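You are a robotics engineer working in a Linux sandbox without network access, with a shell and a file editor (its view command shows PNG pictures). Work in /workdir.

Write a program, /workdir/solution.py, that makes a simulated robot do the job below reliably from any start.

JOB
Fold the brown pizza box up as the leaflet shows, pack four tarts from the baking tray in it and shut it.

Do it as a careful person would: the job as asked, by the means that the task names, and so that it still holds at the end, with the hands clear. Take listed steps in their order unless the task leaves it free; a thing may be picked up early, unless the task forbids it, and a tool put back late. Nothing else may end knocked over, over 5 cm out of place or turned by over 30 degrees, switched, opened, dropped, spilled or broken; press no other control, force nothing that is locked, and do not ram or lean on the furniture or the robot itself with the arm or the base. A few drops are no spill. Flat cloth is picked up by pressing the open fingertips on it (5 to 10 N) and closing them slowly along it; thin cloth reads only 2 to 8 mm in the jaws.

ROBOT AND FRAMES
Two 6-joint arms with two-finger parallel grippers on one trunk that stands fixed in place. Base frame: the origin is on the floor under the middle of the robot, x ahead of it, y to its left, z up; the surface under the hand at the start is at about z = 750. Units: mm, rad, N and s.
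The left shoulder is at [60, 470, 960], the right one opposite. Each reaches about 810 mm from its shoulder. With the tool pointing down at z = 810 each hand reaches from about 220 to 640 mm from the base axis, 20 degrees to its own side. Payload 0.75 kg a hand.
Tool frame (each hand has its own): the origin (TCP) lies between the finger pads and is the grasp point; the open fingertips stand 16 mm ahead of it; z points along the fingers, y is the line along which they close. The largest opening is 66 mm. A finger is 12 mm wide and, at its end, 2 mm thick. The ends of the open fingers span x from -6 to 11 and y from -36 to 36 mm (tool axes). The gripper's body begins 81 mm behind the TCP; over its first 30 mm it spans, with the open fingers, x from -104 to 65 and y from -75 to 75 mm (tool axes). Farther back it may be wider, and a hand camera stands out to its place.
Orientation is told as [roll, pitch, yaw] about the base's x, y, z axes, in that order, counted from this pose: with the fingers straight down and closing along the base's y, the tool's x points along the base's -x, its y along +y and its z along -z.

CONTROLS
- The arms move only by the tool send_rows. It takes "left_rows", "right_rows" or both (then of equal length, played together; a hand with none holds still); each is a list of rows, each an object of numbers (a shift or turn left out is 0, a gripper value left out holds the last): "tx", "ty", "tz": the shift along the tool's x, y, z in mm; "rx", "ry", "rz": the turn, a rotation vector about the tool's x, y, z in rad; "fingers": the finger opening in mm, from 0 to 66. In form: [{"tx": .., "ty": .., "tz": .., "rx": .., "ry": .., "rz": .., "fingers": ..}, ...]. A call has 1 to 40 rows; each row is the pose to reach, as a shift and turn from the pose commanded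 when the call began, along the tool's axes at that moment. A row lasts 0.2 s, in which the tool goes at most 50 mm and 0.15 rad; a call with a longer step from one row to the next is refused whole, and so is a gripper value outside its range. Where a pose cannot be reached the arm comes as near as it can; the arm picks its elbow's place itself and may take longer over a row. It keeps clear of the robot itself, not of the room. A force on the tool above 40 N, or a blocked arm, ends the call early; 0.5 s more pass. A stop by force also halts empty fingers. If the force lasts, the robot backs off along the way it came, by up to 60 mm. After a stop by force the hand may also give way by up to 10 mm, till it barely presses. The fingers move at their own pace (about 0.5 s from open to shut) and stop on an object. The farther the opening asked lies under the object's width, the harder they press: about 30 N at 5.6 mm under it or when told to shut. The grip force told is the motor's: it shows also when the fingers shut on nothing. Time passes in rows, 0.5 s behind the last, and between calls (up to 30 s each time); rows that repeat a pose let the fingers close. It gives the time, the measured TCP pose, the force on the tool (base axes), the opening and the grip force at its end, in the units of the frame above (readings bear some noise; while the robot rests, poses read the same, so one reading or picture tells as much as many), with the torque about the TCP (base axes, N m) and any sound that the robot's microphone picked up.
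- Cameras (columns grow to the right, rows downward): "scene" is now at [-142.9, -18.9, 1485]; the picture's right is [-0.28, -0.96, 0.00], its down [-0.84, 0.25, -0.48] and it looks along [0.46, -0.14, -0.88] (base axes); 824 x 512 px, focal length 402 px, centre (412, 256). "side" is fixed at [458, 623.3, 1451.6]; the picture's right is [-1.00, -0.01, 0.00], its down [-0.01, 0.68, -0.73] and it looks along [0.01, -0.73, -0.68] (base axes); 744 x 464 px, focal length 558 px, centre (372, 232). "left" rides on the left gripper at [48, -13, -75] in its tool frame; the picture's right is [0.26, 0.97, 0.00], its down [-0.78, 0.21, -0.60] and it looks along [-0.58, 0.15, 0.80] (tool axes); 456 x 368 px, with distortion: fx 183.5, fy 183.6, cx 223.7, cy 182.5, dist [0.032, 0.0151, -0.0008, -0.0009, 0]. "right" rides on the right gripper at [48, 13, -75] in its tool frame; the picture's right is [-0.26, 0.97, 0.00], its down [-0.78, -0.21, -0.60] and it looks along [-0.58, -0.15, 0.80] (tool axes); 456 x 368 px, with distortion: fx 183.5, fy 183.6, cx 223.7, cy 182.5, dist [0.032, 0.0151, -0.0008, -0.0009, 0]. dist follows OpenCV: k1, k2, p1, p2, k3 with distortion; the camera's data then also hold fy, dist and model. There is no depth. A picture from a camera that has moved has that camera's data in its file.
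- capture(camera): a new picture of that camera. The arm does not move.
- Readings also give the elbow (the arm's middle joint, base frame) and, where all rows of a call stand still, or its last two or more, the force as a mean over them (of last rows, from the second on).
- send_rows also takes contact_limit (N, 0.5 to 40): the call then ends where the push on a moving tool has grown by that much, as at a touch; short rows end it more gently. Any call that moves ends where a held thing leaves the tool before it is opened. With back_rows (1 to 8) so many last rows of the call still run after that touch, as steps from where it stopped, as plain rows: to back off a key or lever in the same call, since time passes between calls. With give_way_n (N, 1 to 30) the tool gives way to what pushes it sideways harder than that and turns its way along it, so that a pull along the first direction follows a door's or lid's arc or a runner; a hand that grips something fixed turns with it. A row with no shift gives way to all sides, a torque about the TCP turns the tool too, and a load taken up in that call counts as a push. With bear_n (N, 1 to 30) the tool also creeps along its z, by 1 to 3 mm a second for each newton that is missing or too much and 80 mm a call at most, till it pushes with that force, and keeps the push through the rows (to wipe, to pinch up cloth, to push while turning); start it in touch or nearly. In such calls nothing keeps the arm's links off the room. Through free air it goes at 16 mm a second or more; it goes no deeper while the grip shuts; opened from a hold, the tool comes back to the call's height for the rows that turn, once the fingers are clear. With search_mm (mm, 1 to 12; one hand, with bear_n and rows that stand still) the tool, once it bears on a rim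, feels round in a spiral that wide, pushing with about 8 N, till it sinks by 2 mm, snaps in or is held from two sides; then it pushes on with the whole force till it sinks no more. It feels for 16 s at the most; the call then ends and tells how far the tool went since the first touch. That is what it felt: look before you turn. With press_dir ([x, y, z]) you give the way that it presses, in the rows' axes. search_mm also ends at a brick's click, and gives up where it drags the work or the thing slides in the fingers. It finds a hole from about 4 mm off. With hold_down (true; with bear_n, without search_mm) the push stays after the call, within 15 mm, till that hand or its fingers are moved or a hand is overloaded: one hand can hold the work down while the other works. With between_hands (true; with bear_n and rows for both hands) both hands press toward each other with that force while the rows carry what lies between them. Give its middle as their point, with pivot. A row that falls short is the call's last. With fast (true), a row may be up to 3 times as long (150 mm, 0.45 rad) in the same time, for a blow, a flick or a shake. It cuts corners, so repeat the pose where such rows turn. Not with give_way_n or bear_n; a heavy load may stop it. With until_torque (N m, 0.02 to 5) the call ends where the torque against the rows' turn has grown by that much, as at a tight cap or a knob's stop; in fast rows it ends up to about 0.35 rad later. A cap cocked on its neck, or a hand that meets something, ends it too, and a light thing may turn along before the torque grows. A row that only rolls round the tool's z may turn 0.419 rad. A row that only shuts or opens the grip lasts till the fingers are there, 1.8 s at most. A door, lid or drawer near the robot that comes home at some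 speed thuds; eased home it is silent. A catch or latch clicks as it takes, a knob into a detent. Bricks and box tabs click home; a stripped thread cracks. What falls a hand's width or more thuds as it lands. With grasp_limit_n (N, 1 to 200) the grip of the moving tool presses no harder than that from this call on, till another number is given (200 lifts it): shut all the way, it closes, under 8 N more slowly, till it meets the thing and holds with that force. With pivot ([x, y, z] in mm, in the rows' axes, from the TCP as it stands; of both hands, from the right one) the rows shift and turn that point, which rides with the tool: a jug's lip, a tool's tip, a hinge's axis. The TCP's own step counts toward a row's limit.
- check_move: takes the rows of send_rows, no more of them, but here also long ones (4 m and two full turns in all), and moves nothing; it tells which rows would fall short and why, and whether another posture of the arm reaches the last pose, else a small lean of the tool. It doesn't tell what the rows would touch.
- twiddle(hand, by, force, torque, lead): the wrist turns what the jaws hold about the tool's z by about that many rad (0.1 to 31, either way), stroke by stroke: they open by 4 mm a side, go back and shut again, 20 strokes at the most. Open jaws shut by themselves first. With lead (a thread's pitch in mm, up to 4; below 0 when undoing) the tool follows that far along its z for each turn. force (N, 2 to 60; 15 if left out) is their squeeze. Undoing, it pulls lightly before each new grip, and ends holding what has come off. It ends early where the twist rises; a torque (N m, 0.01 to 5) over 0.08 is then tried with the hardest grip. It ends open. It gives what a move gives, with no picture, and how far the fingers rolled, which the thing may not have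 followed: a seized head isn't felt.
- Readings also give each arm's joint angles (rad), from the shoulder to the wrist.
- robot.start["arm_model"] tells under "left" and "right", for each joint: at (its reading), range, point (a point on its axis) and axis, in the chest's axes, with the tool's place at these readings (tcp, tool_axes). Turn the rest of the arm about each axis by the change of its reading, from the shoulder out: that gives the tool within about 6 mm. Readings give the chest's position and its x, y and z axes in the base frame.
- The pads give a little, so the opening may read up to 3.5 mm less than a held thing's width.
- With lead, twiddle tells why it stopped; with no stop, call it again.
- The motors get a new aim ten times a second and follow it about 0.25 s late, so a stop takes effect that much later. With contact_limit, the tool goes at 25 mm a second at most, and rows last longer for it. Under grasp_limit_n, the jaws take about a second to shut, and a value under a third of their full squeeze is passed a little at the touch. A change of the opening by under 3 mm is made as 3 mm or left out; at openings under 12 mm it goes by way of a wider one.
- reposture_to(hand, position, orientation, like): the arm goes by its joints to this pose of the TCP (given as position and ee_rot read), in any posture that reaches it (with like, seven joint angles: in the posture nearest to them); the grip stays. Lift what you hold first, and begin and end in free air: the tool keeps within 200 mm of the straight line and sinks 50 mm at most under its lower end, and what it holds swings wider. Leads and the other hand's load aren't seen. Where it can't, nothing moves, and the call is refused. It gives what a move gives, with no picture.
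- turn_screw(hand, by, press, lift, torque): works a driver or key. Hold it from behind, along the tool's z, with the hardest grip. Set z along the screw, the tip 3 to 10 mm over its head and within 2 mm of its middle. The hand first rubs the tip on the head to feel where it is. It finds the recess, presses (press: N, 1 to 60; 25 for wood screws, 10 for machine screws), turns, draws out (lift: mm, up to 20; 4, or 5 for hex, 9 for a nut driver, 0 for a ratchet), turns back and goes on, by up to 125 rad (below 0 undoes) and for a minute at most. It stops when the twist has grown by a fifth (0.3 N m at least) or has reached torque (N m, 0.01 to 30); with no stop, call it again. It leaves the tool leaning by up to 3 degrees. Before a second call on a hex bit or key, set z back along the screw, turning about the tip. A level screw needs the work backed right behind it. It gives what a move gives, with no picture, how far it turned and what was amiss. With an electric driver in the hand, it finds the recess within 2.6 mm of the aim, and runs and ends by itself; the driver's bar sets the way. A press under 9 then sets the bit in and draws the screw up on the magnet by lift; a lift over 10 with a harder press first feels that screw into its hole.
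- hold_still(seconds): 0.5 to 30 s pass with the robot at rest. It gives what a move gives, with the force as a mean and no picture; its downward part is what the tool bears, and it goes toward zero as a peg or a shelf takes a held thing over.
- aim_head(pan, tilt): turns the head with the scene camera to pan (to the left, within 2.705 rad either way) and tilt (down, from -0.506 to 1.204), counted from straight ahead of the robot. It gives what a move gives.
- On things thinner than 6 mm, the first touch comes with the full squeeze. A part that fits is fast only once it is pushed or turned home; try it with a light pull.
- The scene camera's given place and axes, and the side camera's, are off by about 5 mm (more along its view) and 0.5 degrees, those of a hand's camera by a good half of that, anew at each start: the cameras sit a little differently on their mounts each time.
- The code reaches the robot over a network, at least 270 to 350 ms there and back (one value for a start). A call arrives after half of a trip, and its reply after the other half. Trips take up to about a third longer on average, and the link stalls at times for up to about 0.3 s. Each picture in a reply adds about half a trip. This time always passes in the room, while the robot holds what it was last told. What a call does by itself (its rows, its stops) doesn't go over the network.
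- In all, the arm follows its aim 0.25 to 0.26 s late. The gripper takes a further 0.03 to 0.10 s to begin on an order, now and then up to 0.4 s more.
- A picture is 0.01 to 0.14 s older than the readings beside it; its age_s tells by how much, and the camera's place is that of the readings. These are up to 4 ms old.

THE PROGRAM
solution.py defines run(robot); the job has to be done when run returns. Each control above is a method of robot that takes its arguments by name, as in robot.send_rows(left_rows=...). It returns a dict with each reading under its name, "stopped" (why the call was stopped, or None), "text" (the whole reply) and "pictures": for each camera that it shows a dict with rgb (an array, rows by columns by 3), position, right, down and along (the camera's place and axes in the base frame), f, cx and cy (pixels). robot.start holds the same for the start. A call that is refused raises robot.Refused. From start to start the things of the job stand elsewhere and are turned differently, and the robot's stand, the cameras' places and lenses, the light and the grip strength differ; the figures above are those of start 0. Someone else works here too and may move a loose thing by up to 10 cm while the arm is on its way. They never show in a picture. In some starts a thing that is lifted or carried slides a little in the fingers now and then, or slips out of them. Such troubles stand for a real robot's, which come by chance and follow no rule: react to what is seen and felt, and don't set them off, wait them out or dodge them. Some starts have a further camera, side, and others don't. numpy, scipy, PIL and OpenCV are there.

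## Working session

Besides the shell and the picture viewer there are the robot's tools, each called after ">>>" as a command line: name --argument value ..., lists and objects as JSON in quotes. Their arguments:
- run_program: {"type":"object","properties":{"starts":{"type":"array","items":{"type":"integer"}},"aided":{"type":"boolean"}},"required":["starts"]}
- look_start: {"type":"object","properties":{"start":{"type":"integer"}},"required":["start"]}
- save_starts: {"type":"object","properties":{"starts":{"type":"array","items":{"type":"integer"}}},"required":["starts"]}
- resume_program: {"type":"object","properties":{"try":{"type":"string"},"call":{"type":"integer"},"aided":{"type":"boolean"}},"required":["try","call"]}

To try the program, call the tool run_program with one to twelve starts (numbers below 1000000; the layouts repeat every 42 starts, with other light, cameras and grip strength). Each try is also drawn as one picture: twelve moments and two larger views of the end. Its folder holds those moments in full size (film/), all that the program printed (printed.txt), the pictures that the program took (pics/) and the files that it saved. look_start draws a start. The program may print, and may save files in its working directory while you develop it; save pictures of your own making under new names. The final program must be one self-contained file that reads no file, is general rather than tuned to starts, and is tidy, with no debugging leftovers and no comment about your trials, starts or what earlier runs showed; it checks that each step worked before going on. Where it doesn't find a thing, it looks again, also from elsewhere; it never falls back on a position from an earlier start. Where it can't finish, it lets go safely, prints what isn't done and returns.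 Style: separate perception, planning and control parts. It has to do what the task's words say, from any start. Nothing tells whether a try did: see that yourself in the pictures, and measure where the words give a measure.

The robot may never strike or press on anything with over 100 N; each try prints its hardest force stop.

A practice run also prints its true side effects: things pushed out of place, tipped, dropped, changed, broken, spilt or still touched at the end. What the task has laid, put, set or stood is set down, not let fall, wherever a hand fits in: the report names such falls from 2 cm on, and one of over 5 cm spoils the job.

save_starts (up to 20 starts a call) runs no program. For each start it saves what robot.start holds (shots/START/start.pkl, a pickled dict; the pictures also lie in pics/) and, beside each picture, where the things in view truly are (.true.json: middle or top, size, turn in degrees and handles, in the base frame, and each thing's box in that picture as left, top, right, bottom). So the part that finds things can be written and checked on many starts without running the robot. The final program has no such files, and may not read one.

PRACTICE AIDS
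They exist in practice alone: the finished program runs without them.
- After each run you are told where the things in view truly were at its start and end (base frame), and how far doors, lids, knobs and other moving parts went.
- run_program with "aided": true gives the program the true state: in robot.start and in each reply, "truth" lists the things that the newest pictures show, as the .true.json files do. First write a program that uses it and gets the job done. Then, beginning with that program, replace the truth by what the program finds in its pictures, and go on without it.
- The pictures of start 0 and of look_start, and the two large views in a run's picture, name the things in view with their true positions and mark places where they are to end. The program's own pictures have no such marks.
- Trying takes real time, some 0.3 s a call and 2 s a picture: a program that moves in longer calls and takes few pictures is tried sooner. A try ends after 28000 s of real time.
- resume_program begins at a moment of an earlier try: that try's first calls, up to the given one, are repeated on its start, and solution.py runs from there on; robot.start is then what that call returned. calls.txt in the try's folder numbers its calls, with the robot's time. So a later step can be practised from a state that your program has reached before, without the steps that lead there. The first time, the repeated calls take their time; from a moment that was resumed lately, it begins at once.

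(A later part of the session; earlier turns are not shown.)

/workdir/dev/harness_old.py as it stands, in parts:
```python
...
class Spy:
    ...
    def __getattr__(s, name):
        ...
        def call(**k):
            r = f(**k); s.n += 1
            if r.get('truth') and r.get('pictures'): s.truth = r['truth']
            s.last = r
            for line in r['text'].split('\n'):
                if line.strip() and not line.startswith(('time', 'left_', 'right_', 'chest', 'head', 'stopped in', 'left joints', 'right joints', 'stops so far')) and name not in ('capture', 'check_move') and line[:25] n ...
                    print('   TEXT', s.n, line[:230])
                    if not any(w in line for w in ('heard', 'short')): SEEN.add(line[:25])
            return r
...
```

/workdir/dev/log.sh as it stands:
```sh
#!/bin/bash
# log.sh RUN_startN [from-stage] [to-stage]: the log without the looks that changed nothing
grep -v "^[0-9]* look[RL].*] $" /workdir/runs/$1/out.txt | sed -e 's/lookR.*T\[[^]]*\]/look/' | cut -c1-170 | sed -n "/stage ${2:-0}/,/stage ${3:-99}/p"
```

>>> run_program --starts '[1,10,2,4,5,7,9,11,12,13]' --aided true

```text
start 1: the program ran to its end; ended at 1773 s after 787 calls; force stops 7, the hardest at 52 N; side effects: tart box front is still touched; tart box lid is still touched; picture: runs/072_start1/film.png
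truly, at the start (base frame, mm): brown pizza box middle [333.0, -138.0, 751.0], turned 173.0 degrees; tart middle [493.0, 263.0, 764.0], turned 144.0 degrees; brown pizza box inside top [333.0, -140.0, 753.0], turned 173.0 degrees; tart middle [401.0, 188.0, 764.0], turned -6.0 degrees; tart middle [409.0, 271.0, 764.0], turned 94.0 degrees; tart middle [484.0, 179.0, 764.0], turned 44.0 degrees; brown pizza box front wall middle [348.0, -23.0, 751.0], turned to -0.0 degrees (shut 90.0, open 0.0); brown pizza box wall top middle [351.0, 4.0, 751.0], turned to -0.0 degrees (shut 90.0, open 0.0); brown pizza box inner wall middle [354.0, 31.0, 751.0], turned to 0.0 degrees (shut 90.0, open 0.0); brown pizza box left front ear middle [457.0, -35.0, 751.0], turned to -0.0 degrees (shut 90.0, open 0.0); brown pizza box right front ear middle [238.0, -8.0, 751.0], turned to -0.0 degrees (shut 90.0, open 0.0); brown pizza box left side middle [443.0, -152.0, 751.0], turned to 0.0 degrees (shut 90.0, open 0.0); brown pizza box right side middle [223.0, -124.0, 751.0], turned to 0.0 degrees (shut 90.0, open 0.0); baking tray middle [447.0, 225.0, 754.0], turned -6.0 degrees; brown pizza box back wall middle [318.0, -253.0, 751.0], turned to -0.0 degrees (shut 90.0, open 0.0); brown pizza box left back ear middle [428.0, -266.0, 751.0], turned to 0.0 degrees (shut 90.0, open 0.0)
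truly, at the end (base frame, mm): brown pizza box middle [379.0, -191.0, 751.0], turned -178.0 degrees; tart middle [351.0, -217.0, 763.0], turned -31.0 degrees; brown pizza box inside top [379.0, -192.0, 753.0], turned -178.0 degrees; tart middle [408.0, -217.0, 763.0], turned 106.0 degrees; tart middle [408.0, -148.0, 763.0], turned 63.0 degrees; tart middle [344.0, -153.0, 763.0], turned 107.0 degrees; brown pizza box wall top middle [376.0, -102.0, 800.0], turned to 80.9 degrees (shut 90.0, open 0.0); brown pizza box front wall middle [376.0, -99.0, 776.0], turned to 89.8 degrees (shut 90.0, open 0.0); brown pizza box inner wall middle [376.0, -106.0, 777.0], turned to 98.1 degrees (shut 90.0, open 0.0); brown pizza box right front ear middle [318.0, -105.0, 776.0], turned to 90.0 degrees (shut 90.0, open 0.0); brown pizza box lid middle [381.0, -258.0, 866.0], turned to 62.5 degrees (shut 90.0, open 0.0); brown pizza box back wall middle [383.0, -294.0, 773.0], turned to 60.8 degrees (shut 90.0, open 0.0); brown pizza box left front ear middle [433.0, -100.0, 776.0], turned to 89.8 degrees (shut 90.0, open 0.0); brown pizza box right back ear middle [321.0, -275.0, 776.0], turned to 102.3 degrees (shut 90.0, open 0.0); brown pizza box right lid wing middle [297.0, -244.0, 858.0], turned to 85.4 degrees (shut 90.0, open 0.0); brown pizza box left back ear middle [442.0, -271.0, 776.0], turned to 102.1 degrees (shut 90.0, open 0.0)
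truly, parts that move: brown pizza box front wall turns from 90 (shut) to 0 (open) degrees: -0 at the start, -0.2 to 90.6 on the way, 89.8 at the end; brown pizza box wall top turns from 90 (shut) to 0 (open) degrees: -0 at the start, -0.3 to 95.1 on the way, 80.9 at the end; brown pizza box inner wall turns from 90 (shut) to 0 (open) degrees: 0 at the start, 0 to 154.1 on the way, 98.1 at the end; brown pizza box left front ear turns from 90 (shut) to 0 (open) degrees: -0 at the start, -6.7 to 147 on the way, 89.8 at the end; brown pizza box right front ear turns from 90 (shut) to 0 (open) degrees: -0 at the start, -21.2 to 139.3 on the way, 90 at the end; brown pizza box left side turns from 90 (shut) to 0 (open) degrees: 0 at the start, 0 to 139.3 on the way, 88.8 at the end; brown pizza box right side turns from 90 (shut) to 0 (open) degrees: 0 at the start, 0 to 143.7 on the way, 88.7 at the end; brown pizza box back wall turns from 90 (shut) to 0 (open) degrees: -0 at the start, -2.4 to 66.5 on the way, 60.8 at the end
FAILED shutting the box

start 10: the program ran to its end; ended at 1794 s after 809 calls; force stops 6, the hardest at 46 N; side effects: tart box front is still touched; tart box right dust is still touched; picture: runs/072_start10/film.png
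truly, at the start (base frame, mm): brown pizza box middle [418.0, -247.0, 751.0], turned -162.0 degrees; tart middle [488.0, 103.0, 764.0], turned -111.0 degrees; brown pizza box inside top [418.0, -248.0, 753.0], turned -162.0 degrees; tart middle [584.0, 33.0, 764.0], turned 99.0 degrees; tart middle [571.0, 116.0, 764.0], turned 149.0 degrees; tart middle [501.0, 20.0, 764.0], turned -161.0 degrees; brown pizza box inner wall middle [366.0, -85.0, 751.0], turned to 0.0 degrees (shut 90.0, open 0.0); brown pizza box right side middle [312.0, -281.0, 751.0], turned to 0.0 degrees (shut 90.0, open 0.0); brown pizza box front wall middle [382.0, -137.0, 751.0], turned to -0.0 degrees (shut 90.0, open 0.0); brown pizza box right front ear middle [277.0, -169.0, 751.0], turned to -0.0 degrees (shut 90.0, open 0.0); brown pizza box wall top middle [374.0, -110.0, 751.0], turned to -0.0 degrees (shut 90.0, open 0.0); baking tray middle [536.0, 68.0, 754.0], turned 99.0 degrees; brown pizza box left side middle [523.0, -213.0, 751.0], turned to 0.0 degrees (shut 90.0, open 0.0); brown pizza box back wall middle [453.0, -357.0, 751.0], turned to -0.0 degrees (shut 90.0, open 0.0); brown pizza box left front ear middle [487.0, -101.0, 751.0], turned to -0.0 degrees (shut 90.0, open 0.0); brown pizza box right back ear middle [348.0, -390.0, 751.0], turned to 0.0 degrees (shut 90.0, open 0.0)
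truly, at the end (base frame, mm): brown pizza box middle [305.0, 379.0, 864.0], turned 167.0 degrees; tart middle [272.0, 354.0, 797.0], turned 165.0 degrees; brown pizza box inside top [304.0, 377.0, 863.0], turned 167.0 degrees; tart middle [320.0, 340.0, 796.0], turned -15.0 degrees; tart middle [325.0, 354.0, 842.0], turned 19.0 degrees; tart middle [273.0, 367.0, 844.0], turned 145.0 degrees; brown pizza box front wall middle [306.0, 389.0, 974.0], turned to 42.5 degrees (shut 90.0, open 0.0); brown pizza box wall top middle [302.0, 375.0, 997.0], turned to 37.7 degrees (shut 90.0, open 0.0); brown pizza box inner wall middle [299.0, 358.0, 979.0], turned to 77.5 degrees (shut 90.0, open 0.0); brown pizza box right front ear middle [243.0, 387.0, 959.0], turned to 83.2 degrees (shut 90.0, open 0.0); brown pizza box left front ear middle [362.0, 360.0, 960.0], turned to 83.7 degrees (shut 90.0, open 0.0); brown pizza box right side middle [212.0, 376.0, 869.0], turned to 81.5 degrees (shut 90.0, open 0.0); brown pizza box left side middle [387.0, 336.0, 871.0], turned to 81.3 degrees (shut 90.0, open 0.0); brown pizza box right back ear middle [233.0, 345.0, 779.0], turned to 78.8 degrees (shut 90.0, open 0.0); brown pizza box left back ear middle [357.0, 316.0, 781.0], turned to 78.6 degrees (shut 90.0, open 0.0); brown pizza box back wall middle [296.0, 336.0, 763.0], turned to 46.4 degrees (shut 90.0, open 0.0)
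truly, parts that move: brown pizza box inner wall turns from 90 (shut) to 0 (open) degrees: 0 at the start, 0 to 155 on the way, 77.5 at the end; brown pizza box right side turns from 90 (shut) to 0 (open) degrees: 0 at the start, 0 to 136.9 on the way, 81.5 at the end; brown pizza box front wall turns from 90 (shut) to 0 (open) degrees: -0 at the start, -0.2 to 90.6 on the way, 42.5 at the end; brown pizza box right front ear turns from 90 (shut) to 0 (open) degrees: -0 at the start, -4.9 to 144.3 on the way, 83.2 at the end; brown pizza box wall top turns from 90 (shut) to 0 (open) degrees: -0 at the start, -0 to 79.6 on the way, 37.7 at the end; brown pizza box left side turns from 90 (shut) to 0 (open) degrees: 0 at the start, 0 to 138.2 on the way, 81.3 at the end; brown pizza box back wall turns from 90 (shut) to 0 (open) degrees: -0 at the start, -2.7 to 85.2 on the way, 46.4 at the end; brown pizza box left front ear turns from 90 (shut) to 0 (open) degrees: -0 at the start, -5.3 to 145.9 on the way, 83.7 at the end

start 2: the program ran to its end; ended at 1450 s after 640 calls; force stops 1, the hardest at 40 N; side effects: none; picture: runs/072_start2/film.png
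truly, at the start (base frame, mm): brown pizza box middle [375.0, -146.0, 751.0], turned 164.0 degrees; tart middle [459.0, 284.0, 764.0], turned 160.0 degrees; brown pizza box inside top [374.0, -148.0, 753.0], turned 164.0 degrees; tart middle [390.0, 187.0, 764.0], turned 10.0 degrees; tart middle [376.0, 270.0, 764.0], turned 110.0 degrees; tart middle [473.0, 201.0, 764.0], turned 60.0 degrees; brown pizza box right side middle [268.0, -115.0, 751.0], turned to 0.0 degrees (shut 90.0, open 0.0); brown pizza box front wall middle [407.0, -35.0, 751.0], turned to -0.0 degrees (shut 90.0, open 0.0); brown pizza box right front ear middle [301.0, -2.0, 751.0], turned to -0.0 degrees (shut 90.0, open 0.0); brown pizza box wall top middle [415.0, -9.0, 751.0], turned to -0.0 degrees (shut 90.0, open 0.0); brown pizza box inner wall middle [422.0, 17.0, 751.0], turned to 0.0 degrees (shut 90.0, open 0.0); brown pizza box back wall middle [342.0, -257.0, 751.0], turned to -0.0 degrees (shut 90.0, open 0.0); brown pizza box left side middle [481.0, -177.0, 751.0], turned to 0.0 degrees (shut 90.0, open 0.0); brown pizza box right back ear middle [236.0, -226.0, 751.0], turned to 0.0 degrees (shut 90.0, open 0.0); brown pizza box left front ear middle [514.0, -64.0, 751.0], turned to -0.0 degrees (shut 90.0, open 0.0); baking tray middle [424.0, 236.0, 754.0], turned 10.0 degrees
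truly, at the end (base frame, mm): brown pizza box middle [365.0, -200.0, 751.0], turned 178.0 degrees; tart middle [336.0, -224.0, 763.0], turned -18.0 degrees; brown pizza box inside top [365.0, -202.0, 753.0], turned 178.0 degrees; tart middle [388.0, -230.0, 763.0], turned 115.0 degrees; tart middle [397.0, -168.0, 763.0], turned 73.0 degrees; tart middle [338.0, -162.0, 763.0], turned 116.0 degrees; red towel middle [366.0, 490.0, 771.0], its own corners [[396.0, 541.0, 751.0], [410.0, 427.0, 751.0], [364.0, 452.0, 787.0], [339.0, 596.0, 751.0]], 27% lying open; baking tray middle [424.0, 236.0, 754.0], turned 10.0 degrees; brown pizza box right back ear middle [302.0, -286.0, 776.0], turned to 89.4 degrees (shut 90.0, open 0.0); brown pizza box back wall middle [361.0, -293.0, 776.0], turned to 87.7 degrees (shut 90.0, open 0.0); brown pizza box left back ear middle [421.0, -291.0, 776.0], turned to 89.4 degrees (shut 90.0, open 0.0)
truly, parts that move: brown pizza box right side turns from 90 (shut) to 0 (open) degrees: 0 at the start, 0 to 146.7 on the way, 89.8 at the end; brown pizza box front wall turns from 90 (shut) to 0 (open) degrees: -0 at the start, -0.2 to 90.6 on the way, 89.5 at the end; brown pizza box right front ear turns from 90 (shut) to 0 (open) degrees: -0 at the start, -27.9 to 146.4 on the way, 89.6 at the end; brown pizza box wall top turns from 90 (shut) to 0 (open) degrees: -0 at the start, -0 to 95.1 on the way, 86.6 at the end; brown pizza box inner wall turns from 90 (shut) to 0 (open) degrees: 0 at the start, -0.1 to 154.4 on the way, 93.9 at the end; brown pizza box back wall turns from 90 (shut) to 0 (open) degrees: -0 at the start, -2.4 to 90.5 on the way, 87.7 at the end; brown pizza box left side turns from 90 (shut) to 0 (open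) degrees: 0 at the start, 0 to 134.9 on the way, 89.5 at the end; brown pizza box right back ear turns from 90 (shut) to 0 (open) degrees: 0 at the start, -27.9 to 145.7 on the way, 89.4 at the end

start 4: the program ran to its end; ended at 1990 s after 845 calls; force stops 0; side effects: none; picture: runs/072_start4/film.png
truly, at the start (base frame, mm): brown pizza box middle [426.0, -236.0, 751.0], turned 158.0 degrees; tart middle [412.0, 24.0, 764.0], turned -124.0 degrees; brown pizza box inside top [426.0, -237.0, 753.0], turned 158.0 degrees; tart middle [410.0, 143.0, 764.0], turned -174.0 degrees; tart middle [471.0, 85.0, 764.0], turned 136.0 degrees; tart middle [352.0, 83.0, 764.0], turned -74.0 degrees; brown pizza box right side middle [323.0, -195.0, 751.0], turned to 0.0 degrees (shut 90.0, open 0.0); baking tray middle [411.0, 84.0, 754.0], turned 136.0 degrees; brown pizza box right front ear middle [367.0, -86.0, 751.0], turned to -0.0 degrees (shut 90.0, open 0.0); brown pizza box right back ear middle [281.0, -302.0, 751.0], turned to 0.0 degrees (shut 90.0, open 0.0); brown pizza box front wall middle [469.0, -128.0, 751.0], turned to -0.0 degrees (shut 90.0, open 0.0); brown pizza box back wall middle [384.0, -343.0, 751.0], turned to -0.0 degrees (shut 90.0, open 0.0); brown pizza box wall top middle [479.0, -103.0, 751.0], turned to -0.0 degrees (shut 90.0, open 0.0); brown pizza box left side middle [529.0, -276.0, 751.0], turned to 0.0 degrees (shut 90.0, open 0.0); brown pizza box inner wall middle [489.0, -78.0, 751.0], turned to 0.0 degrees (shut 90.0, open 0.0); brown pizza box left front ear middle [572.0, -167.0, 751.0], turned to -0.0 degrees (shut 90.0, open 0.0)
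truly, at the end (base frame, mm): brown pizza box middle [369.0, -200.0, 752.0], turned 176.0 degrees; tart middle [412.0, 24.0, 764.0], turned -124.0 degrees; brown pizza box inside top [369.0, -202.0, 753.0], turned 176.0 degrees; tart middle [410.0, 143.0, 764.0], turned -174.0 degrees; tart middle [471.0, 85.0, 764.0], turned 136.0 degrees; tart middle [352.0, 83.0, 764.0], turned -74.0 degrees; red towel middle [416.0, 390.0, 771.0], its own corners [[446.0, 441.0, 751.0], [460.0, 327.0, 751.0], [414.0, 352.0, 787.0], [389.0, 496.0, 751.0]], 27% lying open; brown pizza box left back ear middle [423.0, -296.0, 777.0], turned to 82.8 degrees (shut 90.0, open 0.0); brown pizza box right back ear middle [300.0, -293.0, 777.0], turned to 68.5 degrees (shut 90.0, open 0.0); brown pizza box back wall middle [361.0, -316.0, 752.0], turned to -0.8 degrees (shut 90.0, open 0.0); brown pizza box lid middle [353.0, -423.0, 771.0], turned to 13.9 degrees (shut 90.0, open 0.0); brown pizza box left side middle [457.0, -207.0, 776.0], turned to 87.9 degrees (shut 90.0, open 0.0); brown pizza box left lid wing middle [453.0, -434.0, 772.0], turned to 0.4 degrees (shut 90.0, open 0.0); brown pizza box right side middle [282.0, -193.0, 776.0], turned to 88.0 degrees (shut 90.0, open 0.0); brown pizza box right lid wing middle [252.0, -419.0, 772.0], turned to 0.2 degrees (shut 90.0, open 0.0); brown pizza box inner wall middle [375.0, -127.0, 789.0], turned to 82.5 degrees (shut 90.0, open 0.0)
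truly, parts that move: brown pizza box right side turns from 90 (shut) to 0 (open) degrees: 0 at the start, 0 to 147.4 on the way, 88 at the end; brown pizza box right front ear turns from 90 (shut) to 0 (open) degrees: -0 at the start, -30.7 to 138.3 on the way, 89.1 at the end; brown pizza box right back ear turns from 90 (shut) to 0 (open) degrees: 0 at the start, -30.7 to 119.7 on the way, 68.5 at the end; brown pizza box front wall turns from 90 (shut) to 0 (open) degrees: -0 at the start, -0.7 to 90.6 on the way, 84.6 at the end; brown pizza box back wall turns from 90 (shut) to 0 (open) degrees: -0 at the start, -2.1 to 12.3 on the way, -0.8 at the end; brown pizza box wall top turns from 90 (shut) to 0 (open) degrees: -0 at the start, -0 to 95 on the way, 52.4 at the end; brown pizza box left side turns from 90 (shut) to 0 (open) degrees: 0 at the start, 0 to 139.3 on the way, 87.9 at the end; brown pizza box inner wall turns from 90 (shut) to 0 (open) degrees: 0 at the start, -0.7 to 154.6 on the way, 82.5 at the end
FAILED raising the back wall

start 5: the program ran to its end; ended at 1328 s after 671 calls; force stops 4, the hardest at 49 N; side effects: none; picture: runs/072_start5/film.png
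truly, at the start (base frame, mm): brown pizza box middle [415.0, -205.0, 751.0], turned 157.0 degrees; tart middle [436.0, 130.0, 764.0], turned -126.0 degrees; brown pizza box inside top [414.0, -206.0, 753.0], turned 157.0 degrees; tart middle [427.0, 47.0, 764.0], turned -176.0 degrees; tart middle [511.0, 38.0, 764.0], turned 84.0 degrees; tart middle [519.0, 122.0, 764.0], turned 134.0 degrees; brown pizza box right side middle [313.0, -161.0, 751.0], turned to -0.0 degrees (shut 90.0, open 0.0); brown pizza box right front ear middle [360.0, -53.0, 751.0], turned to -0.0 degrees (shut 90.0, open 0.0); brown pizza box right back ear middle [268.0, -267.0, 751.0], turned to 0.0 degrees (shut 90.0, open 0.0); brown pizza box front wall middle [461.0, -98.0, 751.0], turned to -0.0 degrees (shut 90.0, open 0.0); brown pizza box back wall middle [369.0, -311.0, 751.0], turned to -0.0 degrees (shut 90.0, open 0.0); baking tray middle [473.0, 84.0, 754.0], turned 84.0 degrees; brown pizza box wall top middle [471.0, -73.0, 751.0], turned to -0.0 degrees (shut 90.0, open 0.0); brown pizza box inner wall middle [482.0, -48.0, 751.0], turned to 0.0 degrees (shut 90.0, open 0.0); brown pizza box left side middle [517.0, -248.0, 751.0], turned to -0.0 degrees (shut 90.0, open 0.0); brown pizza box right lid wing middle [232.0, -376.0, 751.0], turned to 0.0 degrees (shut 90.0, open 0.0)
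truly, at the end (base frame, mm): brown pizza box middle [367.0, -126.0, 751.0], turned -171.0 degrees; tart middle [436.0, 130.0, 764.0], turned -126.0 degrees; brown pizza box inside top [368.0, -127.0, 753.0], turned -171.0 degrees; tart middle [427.0, 47.0, 764.0], turned -176.0 degrees; tart middle [511.0, 38.0, 764.0], turned 84.0 degrees; tart middle [519.0, 122.0, 764.0], turned 134.0 degrees; brown pizza box right back ear middle [314.0, -229.0, 782.0], turned to 75.7 degrees (shut 90.0, open 0.0); brown pizza box back wall middle [385.0, -240.0, 751.0], turned to 0.0 degrees (shut 90.0, open 0.0); brown pizza box left back ear middle [444.0, -207.0, 779.0], turned to 81.6 degrees (shut 90.0, open 0.0); brown pizza box lid middle [401.0, -349.0, 751.0], turned to -0.0 degrees (shut 90.0, open 0.0); brown pizza box right side middle [275.0, -139.0, 775.0], turned to 73.1 degrees (shut 90.0, open 0.0); brown pizza box right lid wing middle [302.0, -367.0, 752.0], turned to 0.1 degrees (shut 90.0, open 0.0); brown pizza box left side middle [457.0, -112.0, 775.0], turned to 81.0 degrees (shut 90.0, open 0.0); brown pizza box left lid wing middle [501.0, -337.0, 752.0], turned to 0.1 degrees (shut 90.0, open 0.0); brown pizza box inner wall middle [352.0, -25.0, 809.0], turned to 92.7 degrees (shut 90.0, open 0.0); brown pizza box right front ear middle [289.0, -45.0, 783.0], turned to 83.9 degrees (shut 90.0, open 0.0)
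truly, parts that move: brown pizza box right side turns from 90 (shut) to 0 (open) degrees: -0 at the start, -0 to 127.9 on the way, 73.1 at the end; brown pizza box right front ear turns from 90 (shut) to 0 (open) degrees: -0 at the start, -1.3 to 144.3 on the way, 83.9 at the end; brown pizza box right back ear turns from 90 (shut) to 0 (open) degrees: 0 at the start, -1.6 to 133.8 on the way, 75.7 at the end; brown pizza box front wall turns from 90 (shut) to 0 (open) degrees: -0 at the start, -0.3 to 98.9 on the way, 56.2 at the end; brown pizza box back wall turns from 90 (shut) to 0 (open) degrees: -0 at the start, -2.6 to 1.6 on the way, 0 at the end; brown pizza box wall top turns from 90 (shut) to 0 (open) degrees: -0 at the start, -7.5 to 12.7 on the way, 1.3 at the end; brown pizza box inner wall turns from 90 (shut) to 0 (open) degrees: 0 at the start, 0 to 154.8 on the way, 92.7 at the end; brown pizza box left side turns from 90 (shut) to 0 (open) degrees: -0 at the start, -0 to 136.6 on the way, 81 at the end
FAILED rolling the front wall over

start 7: the program ran to its end; ended at 1488 s after 647 calls; force stops 1, the hardest at 40 N; side effects: none; picture: runs/072_start7/film.png
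truly, at the start (base frame, mm): brown pizza box middle [450.0, -150.0, 751.0], turned 143.0 degrees; tart middle [453.0, 92.0, 764.0], turned -78.0 degrees; brown pizza box inside top [449.0, -151.0, 753.0], turned 143.0 degrees; tart middle [450.0, 176.0, 764.0], turned -178.0 degrees; tart middle [366.0, 173.0, 764.0], turned -128.0 degrees; tart middle [369.0, 89.0, 764.0], turned -28.0 degrees; brown pizza box right back ear middle [293.0, -176.0, 751.0], turned to 0.0 degrees (shut 90.0, open 0.0); brown pizza box right side middle [361.0, -84.0, 751.0], turned to 0.0 degrees (shut 90.0, open 0.0); baking tray middle [410.0, 133.0, 754.0], turned -178.0 degrees; brown pizza box back wall middle [381.0, -242.0, 751.0], turned to -0.0 degrees (shut 90.0, open 0.0); brown pizza box right lid wing middle [233.0, -274.0, 751.0], turned to 0.0 degrees (shut 90.0, open 0.0); brown pizza box right front ear middle [432.0, 11.0, 751.0], turned to -0.0 degrees (shut 90.0, open 0.0); brown pizza box lid middle [315.0, -331.0, 751.0], turned to -0.0 degrees (shut 90.0, open 0.0); brown pizza box front wall middle [519.0, -57.0, 751.0], turned to -0.0 degrees (shut 90.0, open 0.0); brown pizza box left back ear middle [470.0, -308.0, 751.0], turned to 0.0 degrees (shut 90.0, open 0.0); brown pizza box left side middle [539.0, -216.0, 751.0], turned to -0.0 degrees (shut 90.0, open 0.0)
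truly, at the end (base frame, mm): brown pizza box middle [361.0, -203.0, 751.0], turned 177.0 degrees; tart middle [333.0, -227.0, 763.0], turned -42.0 degrees; brown pizza box inside top [361.0, -205.0, 753.0], turned 177.0 degrees; tart middle [389.0, -231.0, 763.0], turned -12.0 degrees; tart middle [396.0, -168.0, 763.0], turned -150.0 degrees; tart middle [333.0, -164.0, 763.0], turned 150.0 degrees; red towel middle [416.0, 440.0, 771.0], its own corners [[446.0, 491.0, 751.0], [460.0, 377.0, 751.0], [414.0, 402.0, 787.0], [389.0, 546.0, 751.0]], 27% lying open; baking tray middle [409.0, 133.0, 754.0], turned -178.0 degrees; brown pizza box right back ear middle [298.0, -288.0, 775.0], turned to 89.4 degrees (shut 90.0, open 0.0); brown pizza box back wall middle [357.0, -296.0, 776.0], turned to 87.5 degrees (shut 90.0, open 0.0); brown pizza box left back ear middle [416.0, -295.0, 776.0], turned to 89.4 degrees (shut 90.0, open 0.0)
truly, parts that move: brown pizza box right back ear turns from 90 (shut) to 0 (open) degrees: 0 at the start, -27.4 to 146 on the way, 89.4 at the end; brown pizza box right side turns from 90 (shut) to 0 (open) degrees: 0 at the start, 0 to 146.1 on the way, 90.3 at the end; brown pizza box back wall turns from 90 (shut) to 0 (open) degrees: -0 at the start, -2.2 to 90.5 on the way, 87.5 at the end; brown pizza box right lid wing turns from 90 (shut) to 0 (open) degrees: 0 at the start, -0.7 to 149.1 on the way, 87.9 at the end; brown pizza box right front ear turns from 90 (shut) to 0 (open) degrees: -0 at the start, -27.5 to 144.9 on the way, 89.6 at the end; brown pizza box lid turns from 90 (shut) to 0 (open) degrees: -0 at the start, -1.4 to 94.2 on the way, 94.2 at the end; brown pizza box front wall turns from 90 (shut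) to 0 (open) degrees: -0 at the start, -0.2 to 90.8 on the way, 89.5 at the end; brown pizza box left back ear turns from 90 (shut) to 0 (open) degrees: 0 at the start, -4.7 to 145.1 on the way, 89.4 at the end

start 9: the program ran to its end; ended at 1462 s after 659 calls; force stops 1, the hardest at 43 N; side effects: none; picture: runs/072_start9/film.png
truly, at the start (base frame, mm): brown pizza box middle [323.0, -152.0, 751.0], turned -171.0 degrees; tart middle [384.0, 175.0, 764.0], turned 116.0 degrees; brown pizza box inside top [323.0, -153.0, 753.0], turned -171.0 degrees; tart middle [407.0, 94.0, 764.0], turned 16.0 degrees; tart middle [465.0, 198.0, 764.0], turned 166.0 degrees; tart middle [488.0, 118.0, 764.0], turned 66.0 degrees; brown pizza box right side middle [213.0, -170.0, 751.0], turned to 0.0 degrees (shut 90.0, open 0.0); brown pizza box front wall middle [304.0, -37.0, 751.0], turned to -0.0 degrees (shut 90.0, open 0.0); brown pizza box right front ear middle [194.0, -54.0, 751.0], turned to -0.0 degrees (shut 90.0, open 0.0); brown pizza box wall top middle [299.0, -10.0, 751.0], turned to -0.0 degrees (shut 90.0, open 0.0); baking tray middle [436.0, 146.0, 754.0], turned 16.0 degrees; brown pizza box inner wall middle [295.0, 16.0, 751.0], turned to 0.0 degrees (shut 90.0, open 0.0); brown pizza box left side middle [432.0, -134.0, 751.0], turned to 0.0 degrees (shut 90.0, open 0.0); brown pizza box left front ear middle [413.0, -18.0, 751.0], turned to -0.0 degrees (shut 90.0, open 0.0); brown pizza box back wall middle [341.0, -266.0, 751.0], turned to -0.0 degrees (shut 90.0, open 0.0); brown pizza box right back ear middle [232.0, -283.0, 751.0], turned to 0.0 degrees (shut 90.0, open 0.0)
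truly, at the end (base frame, mm): brown pizza box middle [361.0, -202.0, 751.0], turned 177.0 degrees; tart middle [329.0, -224.0, 763.0], turned -6.0 degrees; brown pizza box inside top [361.0, -204.0, 753.0], turned 177.0 degrees; tart middle [388.0, -227.0, 763.0], turned 180.0 degrees; tart middle [391.0, -169.0, 763.0], turned 36.0 degrees; tart middle [333.0, -161.0, 763.0], turned 130.0 degrees; red towel middle [316.0, 490.0, 771.0], its own corners [[346.0, 541.0, 751.0], [360.0, 427.0, 751.0], [314.0, 452.0, 787.0], [289.0, 596.0, 751.0]], 27% lying open; square bowl middle [657.0, 359.0, 921.0], turned -101.0 degrees; baking tray middle [437.0, 147.0, 754.0], turned 17.0 degrees; brown pizza box right back ear middle [296.0, -287.0, 775.0], turned to 89.4 degrees (shut 90.0, open 0.0); brown pizza box back wall middle [355.0, -295.0, 776.0], turned to 87.4 degrees (shut 90.0, open 0.0); brown pizza box left back ear middle [415.0, -294.0, 776.0], turned to 89.4 degrees (shut 90.0, open 0.0); square bowl middle [704.0, 480.0, 922.0], turned -119.0 degrees
truly, parts that move: brown pizza box right side turns from 90 (shut) to 0 (open) degrees: 0 at the start, 0 to 136 on the way, 90 at the end; brown pizza box front wall turns from 90 (shut) to 0 (open) degrees: -0 at the start, -0.2 to 90.6 on the way, 89.4 at the end; brown pizza box right front ear turns from 90 (shut) to 0 (open) degrees: -0 at the start, -3.2 to 143.7 on the way, 89.6 at the end; brown pizza box wall top turns from 90 (shut) to 0 (open) degrees: -0 at the start, -0.2 to 95.1 on the way, 88.4 at the end; brown pizza box inner wall turns from 90 (shut) to 0 (open) degrees: 0 at the start, 0 to 155.1 on the way, 91.6 at the end; brown pizza box left side turns from 90 (shut) to 0 (open)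 degrees: 0 at the start, 0 to 137.2 on the way, 89.4 at the end; brown pizza box left front ear turns from 90 (shut) to 0 (open) degrees: -0 at the start, -3.8 to 144.1 on the way, 89.6 at the end; brown pizza box back wall turns from 90 (shut) to 0 (open) degrees: -0 at the start, -2.2 to 90.5 on the way, 87.4 at the end

start 11: the program ran to its end; ended at 1434 s after 648 calls; force stops 0; side effects: none; picture: runs/072_start11/film.png
truly, at the start (base frame, mm): brown pizza box middle [421.0, -241.0, 751.0], turned 148.0 degrees; tart middle [582.0, 196.0, 764.0], turned 14.0 degrees; brown pizza box inside top [420.0, -243.0, 753.0], turned 148.0 degrees; tart middle [498.0, 190.0, 764.0], turned -86.0 degrees; tart middle [504.0, 106.0, 764.0], turned -36.0 degrees; tart middle [588.0, 112.0, 764.0], turned 64.0 degrees; brown pizza box right side middle [328.0, -182.0, 751.0], turned to 0.0 degrees (shut 90.0, open 0.0); brown pizza box right front ear middle [391.0, -83.0, 751.0], turned to 0.0 degrees (shut 90.0, open 0.0); brown pizza box front wall middle [484.0, -143.0, 751.0], turned to -0.0 degrees (shut 90.0, open 0.0); brown pizza box wall top middle [498.0, -120.0, 751.0], turned to -0.0 degrees (shut 90.0, open 0.0); brown pizza box inner wall middle [513.0, -98.0, 751.0], turned to -0.0 degrees (shut 90.0, open 0.0); brown pizza box right back ear middle [266.0, -279.0, 751.0], turned to 0.0 degrees (shut 90.0, open 0.0); brown pizza box back wall middle [359.0, -339.0, 751.0], turned to -0.0 degrees (shut 90.0, open 0.0); brown pizza box left side middle [515.0, -300.0, 751.0], turned to -0.0 degrees (shut 90.0, open 0.0); brown pizza box left front ear middle [578.0, -201.0, 751.0], turned to -0.0 degrees (shut 90.0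, open 0.0); baking tray middle [543.0, 151.0, 754.0], turned -86.0 degrees
truly, at the end (base frame, mm): brown pizza box middle [357.0, -208.0, 751.0], turned 175.0 degrees; tart middle [327.0, -230.0, 763.0], turned -68.0 degrees; tart middle [380.0, -236.0, 763.0], turned 117.0 degrees; tart middle [392.0, -176.0, 763.0], turned -125.0 degrees; tart middle [333.0, -166.0, 763.0], turned -29.0 degrees; red towel middle [416.0, 440.0, 771.0], its own corners [[446.0, 491.0, 751.0], [460.0, 377.0, 751.0], [414.0, 402.0, 787.0], [389.0, 546.0, 751.0]], 27% lying open; brown pizza box back wall middle [350.0, -301.0, 776.0], turned to 87.5 degrees (shut 90.0, open 0.0); brown pizza box left back ear middle [410.0, -301.0, 776.0], turned to 89.5 degrees (shut 90.0, open 0.0); baking tray middle [543.0, 151.0, 754.0], turned -85.0 degrees
truly, parts that move: brown pizza box right side turns from 90 (shut) to 0 (open) degrees: 0 at the start, 0 to 142.7 on the way, 89.7 at the end; brown pizza box right front ear turns from 90 (shut) to 0 (open) degrees: 0 at the start, -18.5 to 139.5 on the way, 89.6 at the end; brown pizza box front wall turns from 90 (shut) to 0 (open) degrees: -0 at the start, -0.3 to 90.6 on the way, 89.5 at the end; brown pizza box wall top turns from 90 (shut) to 0 (open) degrees: -0 at the start, -0.1 to 95.1 on the way, 86.8 at the end; brown pizza box inner wall turns from 90 (shut) to 0 (open) degrees: -0 at the start, -0.1 to 145.1 on the way, 93.7 at the end; brown pizza box right back ear turns from 90 (shut) to 0 (open) degrees: 0 at the start, -18.4 to 144.3 on the way, 89.4 at the end; brown pizza box back wall turns from 90 (shut) to 0 (open) degrees: -0 at the start, -3.3 to 88.8 on the way, 87.5 at the end; brown pizza box left side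 turns from 90 (shut) to 0 (open) degrees: -0 at the start, -0 to 136.7 on the way, 89.5 at the end

start 12: the program ran to its end; ended at 1470 s after 635 calls; force stops 1, the hardest at 40 N; side effects: none; picture: runs/072_start12/film.png
truly, at the start (base frame, mm): brown pizza box middle [434.0, -283.0, 751.0], turned 175.0 degrees; tart middle [408.0, 76.0, 764.0], turned -12.0 degrees; brown pizza box inside top [433.0, -284.0, 753.0], turned 175.0 degrees; tart middle [330.0, 107.0, 764.0], turned -112.0 degrees; tart middle [377.0, -2.0, 764.0], turned 38.0 degrees; tart middle [299.0, 29.0, 764.0], turned -62.0 degrees; baking tray middle [353.0, 53.0, 754.0], turned -112.0 degrees; brown pizza box back wall middle [424.0, -398.0, 751.0], turned to -0.0 degrees (shut 90.0, open 0.0); brown pizza box left back ear middle [534.0, -407.0, 751.0], turned to 0.0 degrees (shut 90.0, open 0.0); brown pizza box left side middle [544.0, -292.0, 751.0], turned to 0.0 degrees (shut 90.0, open 0.0); brown pizza box right back ear middle [314.0, -388.0, 751.0], turned to 0.0 degrees (shut 90.0, open 0.0); brown pizza box right side middle [323.0, -273.0, 751.0], turned to 0.0 degrees (shut 90.0, open 0.0); brown pizza box lid middle [415.0, -508.0, 751.0], turned to 0.0 degrees (shut 90.0, open 0.0); brown pizza box front wall middle [443.0, -167.0, 751.0], turned to -0.0 degrees (shut 90.0, open 0.0); brown pizza box left lid wing middle [515.0, -520.0, 751.0], turned to 0.0 degrees (shut 90.0, open 0.0); brown pizza box right lid wing middle [314.0, -503.0, 751.0], turned to 0.0 degrees (shut 90.0, open 0.0)
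truly, at the end (base frame, mm): brown pizza box middle [350.0, -206.0, 751.0], turned 178.0 degrees; tart middle [315.0, -234.0, 763.0], turned -82.0 degrees; brown pizza box inside top [350.0, -207.0, 753.0], turned 178.0 degrees; tart middle [378.0, -235.0, 763.0], turned 116.0 degrees; tart middle [382.0, -171.0, 763.0], turned -142.0 degrees; tart middle [322.0, -168.0, 763.0], turned -46.0 degrees; red towel middle [366.0, 390.0, 771.0], its own corners [[396.0, 441.0, 751.0], [410.0, 327.0, 751.0], [364.0, 352.0, 787.0], [339.0, 496.0, 751.0]], 27% lying open; brown pizza box right back ear middle [287.0, -292.0, 776.0], turned to 89.4 degrees (shut 90.0, open 0.0); brown pizza box back wall middle [347.0, -298.0, 776.0], turned to 87.5 degrees (shut 90.0, open 0.0); brown pizza box left back ear middle [407.0, -296.0, 776.0], turned to 89.5 degrees (shut 90.0, open 0.0); baking tray middle [353.0, 53.0, 754.0], turned -111.0 degrees; brown pizza box lid middle [350.0, -213.0, 796.0], turned to 94.5 degrees (shut 90.0, open 0.0)
truly, parts that move: brown pizza box back wall turns from 90 (shut) to 0 (open) degrees: -0 at the start, -1.3 to 89.4 on the way, 87.5 at the end; brown pizza box left back ear turns from 90 (shut) to 0 (open) degrees: 0 at the start, -6.3 to 144.7 on the way, 89.5 at the end; brown pizza box left side turns from 90 (shut) to 0 (open) degrees: 0 at the start, 0 to 137.6 on the way, 89.6 at the end; brown pizza box right back ear turns from 90 (shut) to 0 (open) degrees: 0 at the start, -11.5 to 143.5 on the way, 89.4 at the end; brown pizza box right side turns from 90 (shut) to 0 (open) degrees: 0 at the start, 0 to 140 on the way, 89.6 at the end; brown pizza box lid turns from 90 (shut) to 0 (open) degrees: 0 at the start, -1.5 to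 94.5 on the way, 94.5 at the end; brown pizza box front wall turns from 90 (shut) to 0 (open) degrees: -0 at the start, -0.2 to 90.6 on the way, 89.4 at the end; brown pizza box left lid wing turns from 90 (shut) to 0 (open) degrees: 0 at the start, 0 to 150.5 on the way, 88.2 at the end

start 13: the program ran to its end; ended at 1529 s after 711 calls; force stops 1, the hardest at 49 N; side effects: none; picture: runs/072_start13/film.png
truly, at the start (base frame, mm): brown pizza box middle [357.0, -168.0, 751.0], turned 160.0 degrees; tart middle [405.0, 185.0, 764.0], turned -109.0 degrees; brown pizza box inside top [357.0, -169.0, 753.0], turned 160.0 degrees; tart middle [484.0, 158.0, 764.0], turned -9.0 degrees; tart middle [378.0, 106.0, 764.0], turned -59.0 degrees; tart middle [457.0, 79.0, 764.0], turned 41.0 degrees; baking tray middle [431.0, 132.0, 754.0], turned -109.0 degrees; brown pizza box right side middle [253.0, -129.0, 751.0], turned to 0.0 degrees (shut 90.0, open 0.0); brown pizza box right front ear middle [294.0, -19.0, 751.0], turned to -0.0 degrees (shut 90.0, open 0.0); brown pizza box inner wall middle [416.0, -8.0, 751.0], turned to -0.0 degrees (shut 90.0, open 0.0); brown pizza box wall top middle [407.0, -33.0, 751.0], turned to -0.0 degrees (shut 90.0, open 0.0); brown pizza box right back ear middle [214.0, -238.0, 751.0], turned to 0.0 degrees (shut 90.0, open 0.0); brown pizza box front wall middle [397.0, -59.0, 751.0], turned to -0.0 degrees (shut 90.0, open 0.0); brown pizza box back wall middle [317.0, -276.0, 751.0], turned to -0.0 degrees (shut 90.0, open 0.0); brown pizza box left side middle [461.0, -206.0, 751.0], turned to 0.0 degrees (shut 90.0, open 0.0); brown pizza box left front ear middle [502.0, -96.0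, 751.0], turned to -0.0 degrees (shut 90.0, open 0.0)
truly, at the end (base frame, mm): brown pizza box middle [373.0, -192.0, 751.0], turned 175.0 degrees; tart middle [340.0, -215.0, 763.0], turned -82.0 degrees; brown pizza box inside top [373.0, -194.0, 753.0], turned 175.0 degrees; tart middle [395.0, -219.0, 763.0], turned 103.0 degrees; tart middle [409.0, -158.0, 763.0], turned -144.0 degrees; tart middle [345.0, -156.0, 763.0], turned -44.0 degrees; red towel middle [316.0, 490.0, 771.0], its own corners [[346.0, 541.0, 751.0], [360.0, 427.0, 751.0], [314.0, 452.0, 787.0], [289.0, 596.0, 751.0]], 27% lying open; baking tray middle [431.0, 132.0, 754.0], turned -109.0 degrees; brown pizza box right back ear middle [305.0, -275.0, 776.0], turned to 89.4 degrees (shut 90.0, open 0.0); brown pizza box back wall middle [364.0, -285.0, 776.0], turned to 87.4 degrees (shut 90.0, open 0.0); brown pizza box left back ear middle [424.0, -286.0, 776.0], turned to 89.4 degrees (shut 90.0, open 0.0)
truly, parts that move: brown pizza box right side turns from 90 (shut) to 0 (open) degrees: 0 at the start, 0 to 142.5 on the way, 89.9 at the end; brown pizza box right front ear turns from 90 (shut) to 0 (open) degrees: -0 at the start, -17.7 to 136.9 on the way, 89.6 at the end; brown pizza box inner wall turns from 90 (shut) to 0 (open) degrees: -0 at the start, -0 to 151.6 on the way, 94.3 at the end; brown pizza box wall top turns from 90 (shut) to 0 (open) degrees: -0 at the start, -0.1 to 95.1 on the way, 86.2 at the end; brown pizza box right back ear turns from 90 (shut) to 0 (open) degrees: 0 at the start, -17.6 to 147.4 on the way, 89.4 at the end; brown pizza box front wall turns from 90 (shut) to 0 (open) degrees: -0 at the start, -0.2 to 90.6 on the way, 89.5 at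 the end; brown pizza box back wall turns from 90 (shut) to 0 (open) degrees: -0 at the start, -4.1 to 90.6 on the way, 87.4 at the end; brown pizza box left side turns from 90 (shut) to 0 (open) degrees: 0 at the start, 0 to 135.7 on the way, 89.8 at the end
```

```bash
cd /workdir && for s in 1 10 2 4 5 7 9 11 12 13; do echo "--- $s"; grep "TROUBLE\|FAILED\|GAVE\|DONE\|Traceback" runs/072_start$s/out.txt | sed -e 's/(the readings.*commanded//' -e 's/stopped in //' | cut -c1-190; done
```

```text
--- 1
111 TROUBLE the right arm was row 12 (right hand): the force on the tool passed its limit at 40 N  pinch:1482 < crease:1513 < fold_sides:1853
617 TROUBLE the right arm was row 17 (right hand): the force on the tool passed its limit at 45 N  shut_lid:1808 < shut:1925 < shut_box:1927
651 TROUBLE the right arm was row 17 (right hand): the force on the tool passed its limit at 44 N  shut_lid:1808 < shut:1925 < shut_box:1927
685 TROUBLE the right arm was row 17 (right hand): the force on the tool passed its limit at 50 N  shut_lid:1808 < shut:1925 < shut_box:1927
719 TROUBLE the right arm was row 17 (right hand): the force on the tool passed its limit at 50 N  shut_lid:1808 < shut:1925 < shut_box:1927
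753 TROUBLE the right arm was row 17 (right hand): the force on the tool passed its limit at 48 N  shut_lid:1808 < shut:1925 < shut_box:1927
785 TROUBLE the right arm was row 17 (right hand): the force on the tool passed its limit at 52 N  shut_lid:1808 < shut:1925 < shut_box:1927
FAILED shutting the box
--- 10
75 TROUBLE the right arm was row 18 (right hand): the force on the tool passed its limit at 40 N  pinch:1482 < crease:1513 < fold_sides:1851
281 TROUBLE the right arm was row 8 (right hand): the force on the tool passed its limit at 40 N   pinch:1482 < crease:1513 < crease_front:1867
446 TROUBLE the left arm was row 5 (left hand): the force on the tool passed its limit at 40 N (the readings are from after the stop) (hand on the othe squeeze_wall:1588 < roll:1875 < roll_f
521 TROUBLE the left arm was row 3 (left hand): the force on the tool passed its limit at 41 N  po lock_wall:1609 < roll:1876 < roll_front:1883
712 TROUBLE a tart is not where it was seen pick:1713 < hand_over:1758 < pack_tarts:1917
768 TROUBLE the right arm was row 18 (right hand): the force on the tool passed its limit at 45 N  shut_lid:1808 < shut:1925 < shut_box:1927
792 TROUBLE the right arm was row 18 (right hand): the force on the tool passed its limit at 46 N  shut_lid:1808 < shut:1925 < shut_box:1927
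807 TROUBLE the box or the tarts were not found scan:1304
GAVE UP
--- 2
111 TROUBLE the right arm was row 12 (right hand): the force on the tool passed its limit at 40 N  prise:1464 < crease:1510 < fold_sides:1853
== DONE call 638 t1450
--- 4
580 TROUBLE the back wall does not stay up raise_back:1891
651 TROUBLE the back wall does not stay up raise_back:1891
722 TROUBLE the back wall does not stay up raise_back:1891
766 TROUBLE the back wall does not stay up raise_back:1891
804 TROUBLE the back wall does not stay up raise_back:1891
842 TROUBLE the back wall does not stay up raise_back:1891
FAILED raising the back wall
--- 5
419 TROUBLE the left arm was row 7 (left hand): the force on the tool passed its limit at 49 N  po turn_over:1566 < roll:1874 < roll_front:1883
441 TROUBLE the box is not where it was expected look:1338 < look:2002 < hover:1348 < turn_over:1554 < roll:1874 < roll_front:1883
481 TROUBLE the left arm was row 7 (left hand): the force on the tool passed its limit at 49 N  po turn_over:1566 < roll:1874 < roll_front:1883
528 TROUBLE the left arm was row 6 (left hand): the force on the tool passed its limit at 45 N  po turn_over:1566 < roll:1874 < roll_front:1883
566 TROUBLE the left arm was row 7 (left hand): the force on the tool passed its limit at 40 N  po turn_over:1566 < roll:1874 < roll_front:1883
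670 TROUBLE the box is not where it was expected look:1338 < look:2002 < hover:1348 < overview:1356 < roll:1878 < roll_front:1883
FAILED rolling the front wall over
--- 7
95 TROUBLE the right arm was row 7 (right hand): the force on the tool passed its limit at 40 N   pinch:1486 < crease:1513 < fold_sides:1851
== DONE call 645 t1487
--- 9
70 TROUBLE the right arm was row 19 (right hand): the force on the tool passed its limit at 43 N  pinch:1482 < crease:1513 < fold_sides:1851
== DONE call 656 t1461
--- 11
== DONE call 647 t1434
--- 12
31 TROUBLE the right arm was row 3 (right hand): the force on the tool passed its limit at 40 N   prise:1467 < crease:1510 < fold_sides:1851
== DONE call 634 t1469
--- 13
670 TROUBLE the right arm was row 19 (right hand): the force on the tool passed its limit at 49 N  shut_lid:1808 < shut:1925 < shut_box:1927
== DONE call 710 t1528
```

```bash
cd /workdir && dev/log.sh 072_start1 8 | head -40; dev/log.sh 072_start10 8 | head -40
```

```text
== stage 8 shutting the box call 605 t1378
   STOP 616 stopped in row 17 (right hand): the force on the tool passed its limit [0.5, -0.3, 1.8]
617 TROUBLE the right arm was stopped in row 17 (right hand): the force on the tool passed its limit at 45 N (the readings are from after the stop); the commanded shut_li
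618 peek [383 -187 3] back=63 fbe=102 lid=62 nbe=102
628 scan 0.67 [384 -200 -14] T[385 -174 -1]
630 look back=37(32) flap=61(54)
   STOP 650 stopped in row 17 (right hand): the force on the tool passed its limit [0.8, -0.5, 1.8]
651 TROUBLE the right arm was stopped in row 17 (right hand): the force on the tool passed its limit at 44 N (the readings are from after the stop); the commanded shut_li
652 peek [382 -187 -1] back=63 fbe=104 lid=62 nbe=104
662 scan 0.66 [376 -188 -16] T[379 -164 -3]
664 look flap=60(53)
   STOP 684 stopped in row 17 (right hand): the force on the tool passed its limit [1.0, -1.3, 0.5]
685 TROUBLE the right arm was stopped in row 17 (right hand): the force on the tool passed its limit at 50 N (the readings are from after the stop); the commanded shut_li
686 peek [378 -185 3] back=62 fbe=103 lid=62 nbe=103
696 scan 0.66 [380 -200 -15] T[381 -174 -1]
   STOP 718 stopped in row 17 (right hand): the force on the tool passed its limit [1.1, -0.4, 1.8]
719 TROUBLE the right arm was stopped in row 17 (right hand): the force on the tool passed its limit at 50 N (the readings are from after the stop); the commanded shut_li
720 peek [379 -189 3] back=62 fbe=102 lid=62 nbe=102
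730 scan 0.65 [381 -198 -15] T[383 -171 -2]
   STOP 752 stopped in row 17 (right hand): the force on the tool passed its limit [0.7, -0.9, 1.2]
753 TROUBLE the right arm was stopped in row 17 (right hand): the force on the tool passed its limit at 48 N (the readings are from after the stop); the commanded shut_li
754 peek [380 -191 3] back=63 fbe=102 lid=62 nbe=102
764 scan 0.65 [381 -194 -9] T[383 -179 -1]
   STOP 784 stopped in row 17 (right hand): the force on the tool passed its limit [2.2, -0.6, 1.3]
785 TROUBLE the right arm was stopped in row 17 (right hand): the force on the tool passed its limit at 52 N (the readings are from after the stop); the commanded shut_li
786 peek [379 -191 2] back=61 fbe=102 lid=62 nbe=102
FAILED shutting the box
real 1356 s
== stage 8 shutting the box call 756 t1682
758 lookL 89/2 s1 [372 -199 -2] z-1 T[372 -198 -2] top=82(73) inner=96(106)
763 look top=82(73) inner=96(106)
   STOP 767 stopped in row 18 (right hand): the force on the tool passed its limit [1.2, 0.4, -0.4]
768 TROUBLE the right arm was stopped in row 18 (right hand): the force on the tool passed its limit at 45 N (the readings are from after the stop); the commanded shut_li
769 peek [384 -194 1] back=74 inner=106 lid=58 top=72
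779 scan 0.65 [393 -190 1] T[385 -199 0]
781 look back=52(46) lid=41(47) flap=58(56)
783 lookL 114/2 s1 [385 -201 0] z-1 T[385 -199 0] top=82(72) inner=96(106)
787 look top=82(72) inner=96(106)
   STOP 791 stopped in row 18 (right hand): the force on the tool passed its limit [1.4, -0.5, 0.4]
792 TROUBLE the right arm was stopped in row 18 (right hand): the force on the tool passed its limit at 46 N (the readings are from after the stop); the commanded shut_li
793 peek [401 -189 3] back=67 fbe=94 inner=107 lid=59 top=72
803 scan -0.04 [174 -162 1] T[306 377 -13]
805 scan -0.04 [174 -214 -44] T[305 378 -13]
807 scan -0.02 [174 -196 -40] T[305 379 -13]
807 TROUBLE the box or the tarts were not found scan:1304
808 peek [305 379 -13] fs=81 front=42 inner=78 nbe=79 ns=82 top=38
GAVE UP
real 1410 s
```

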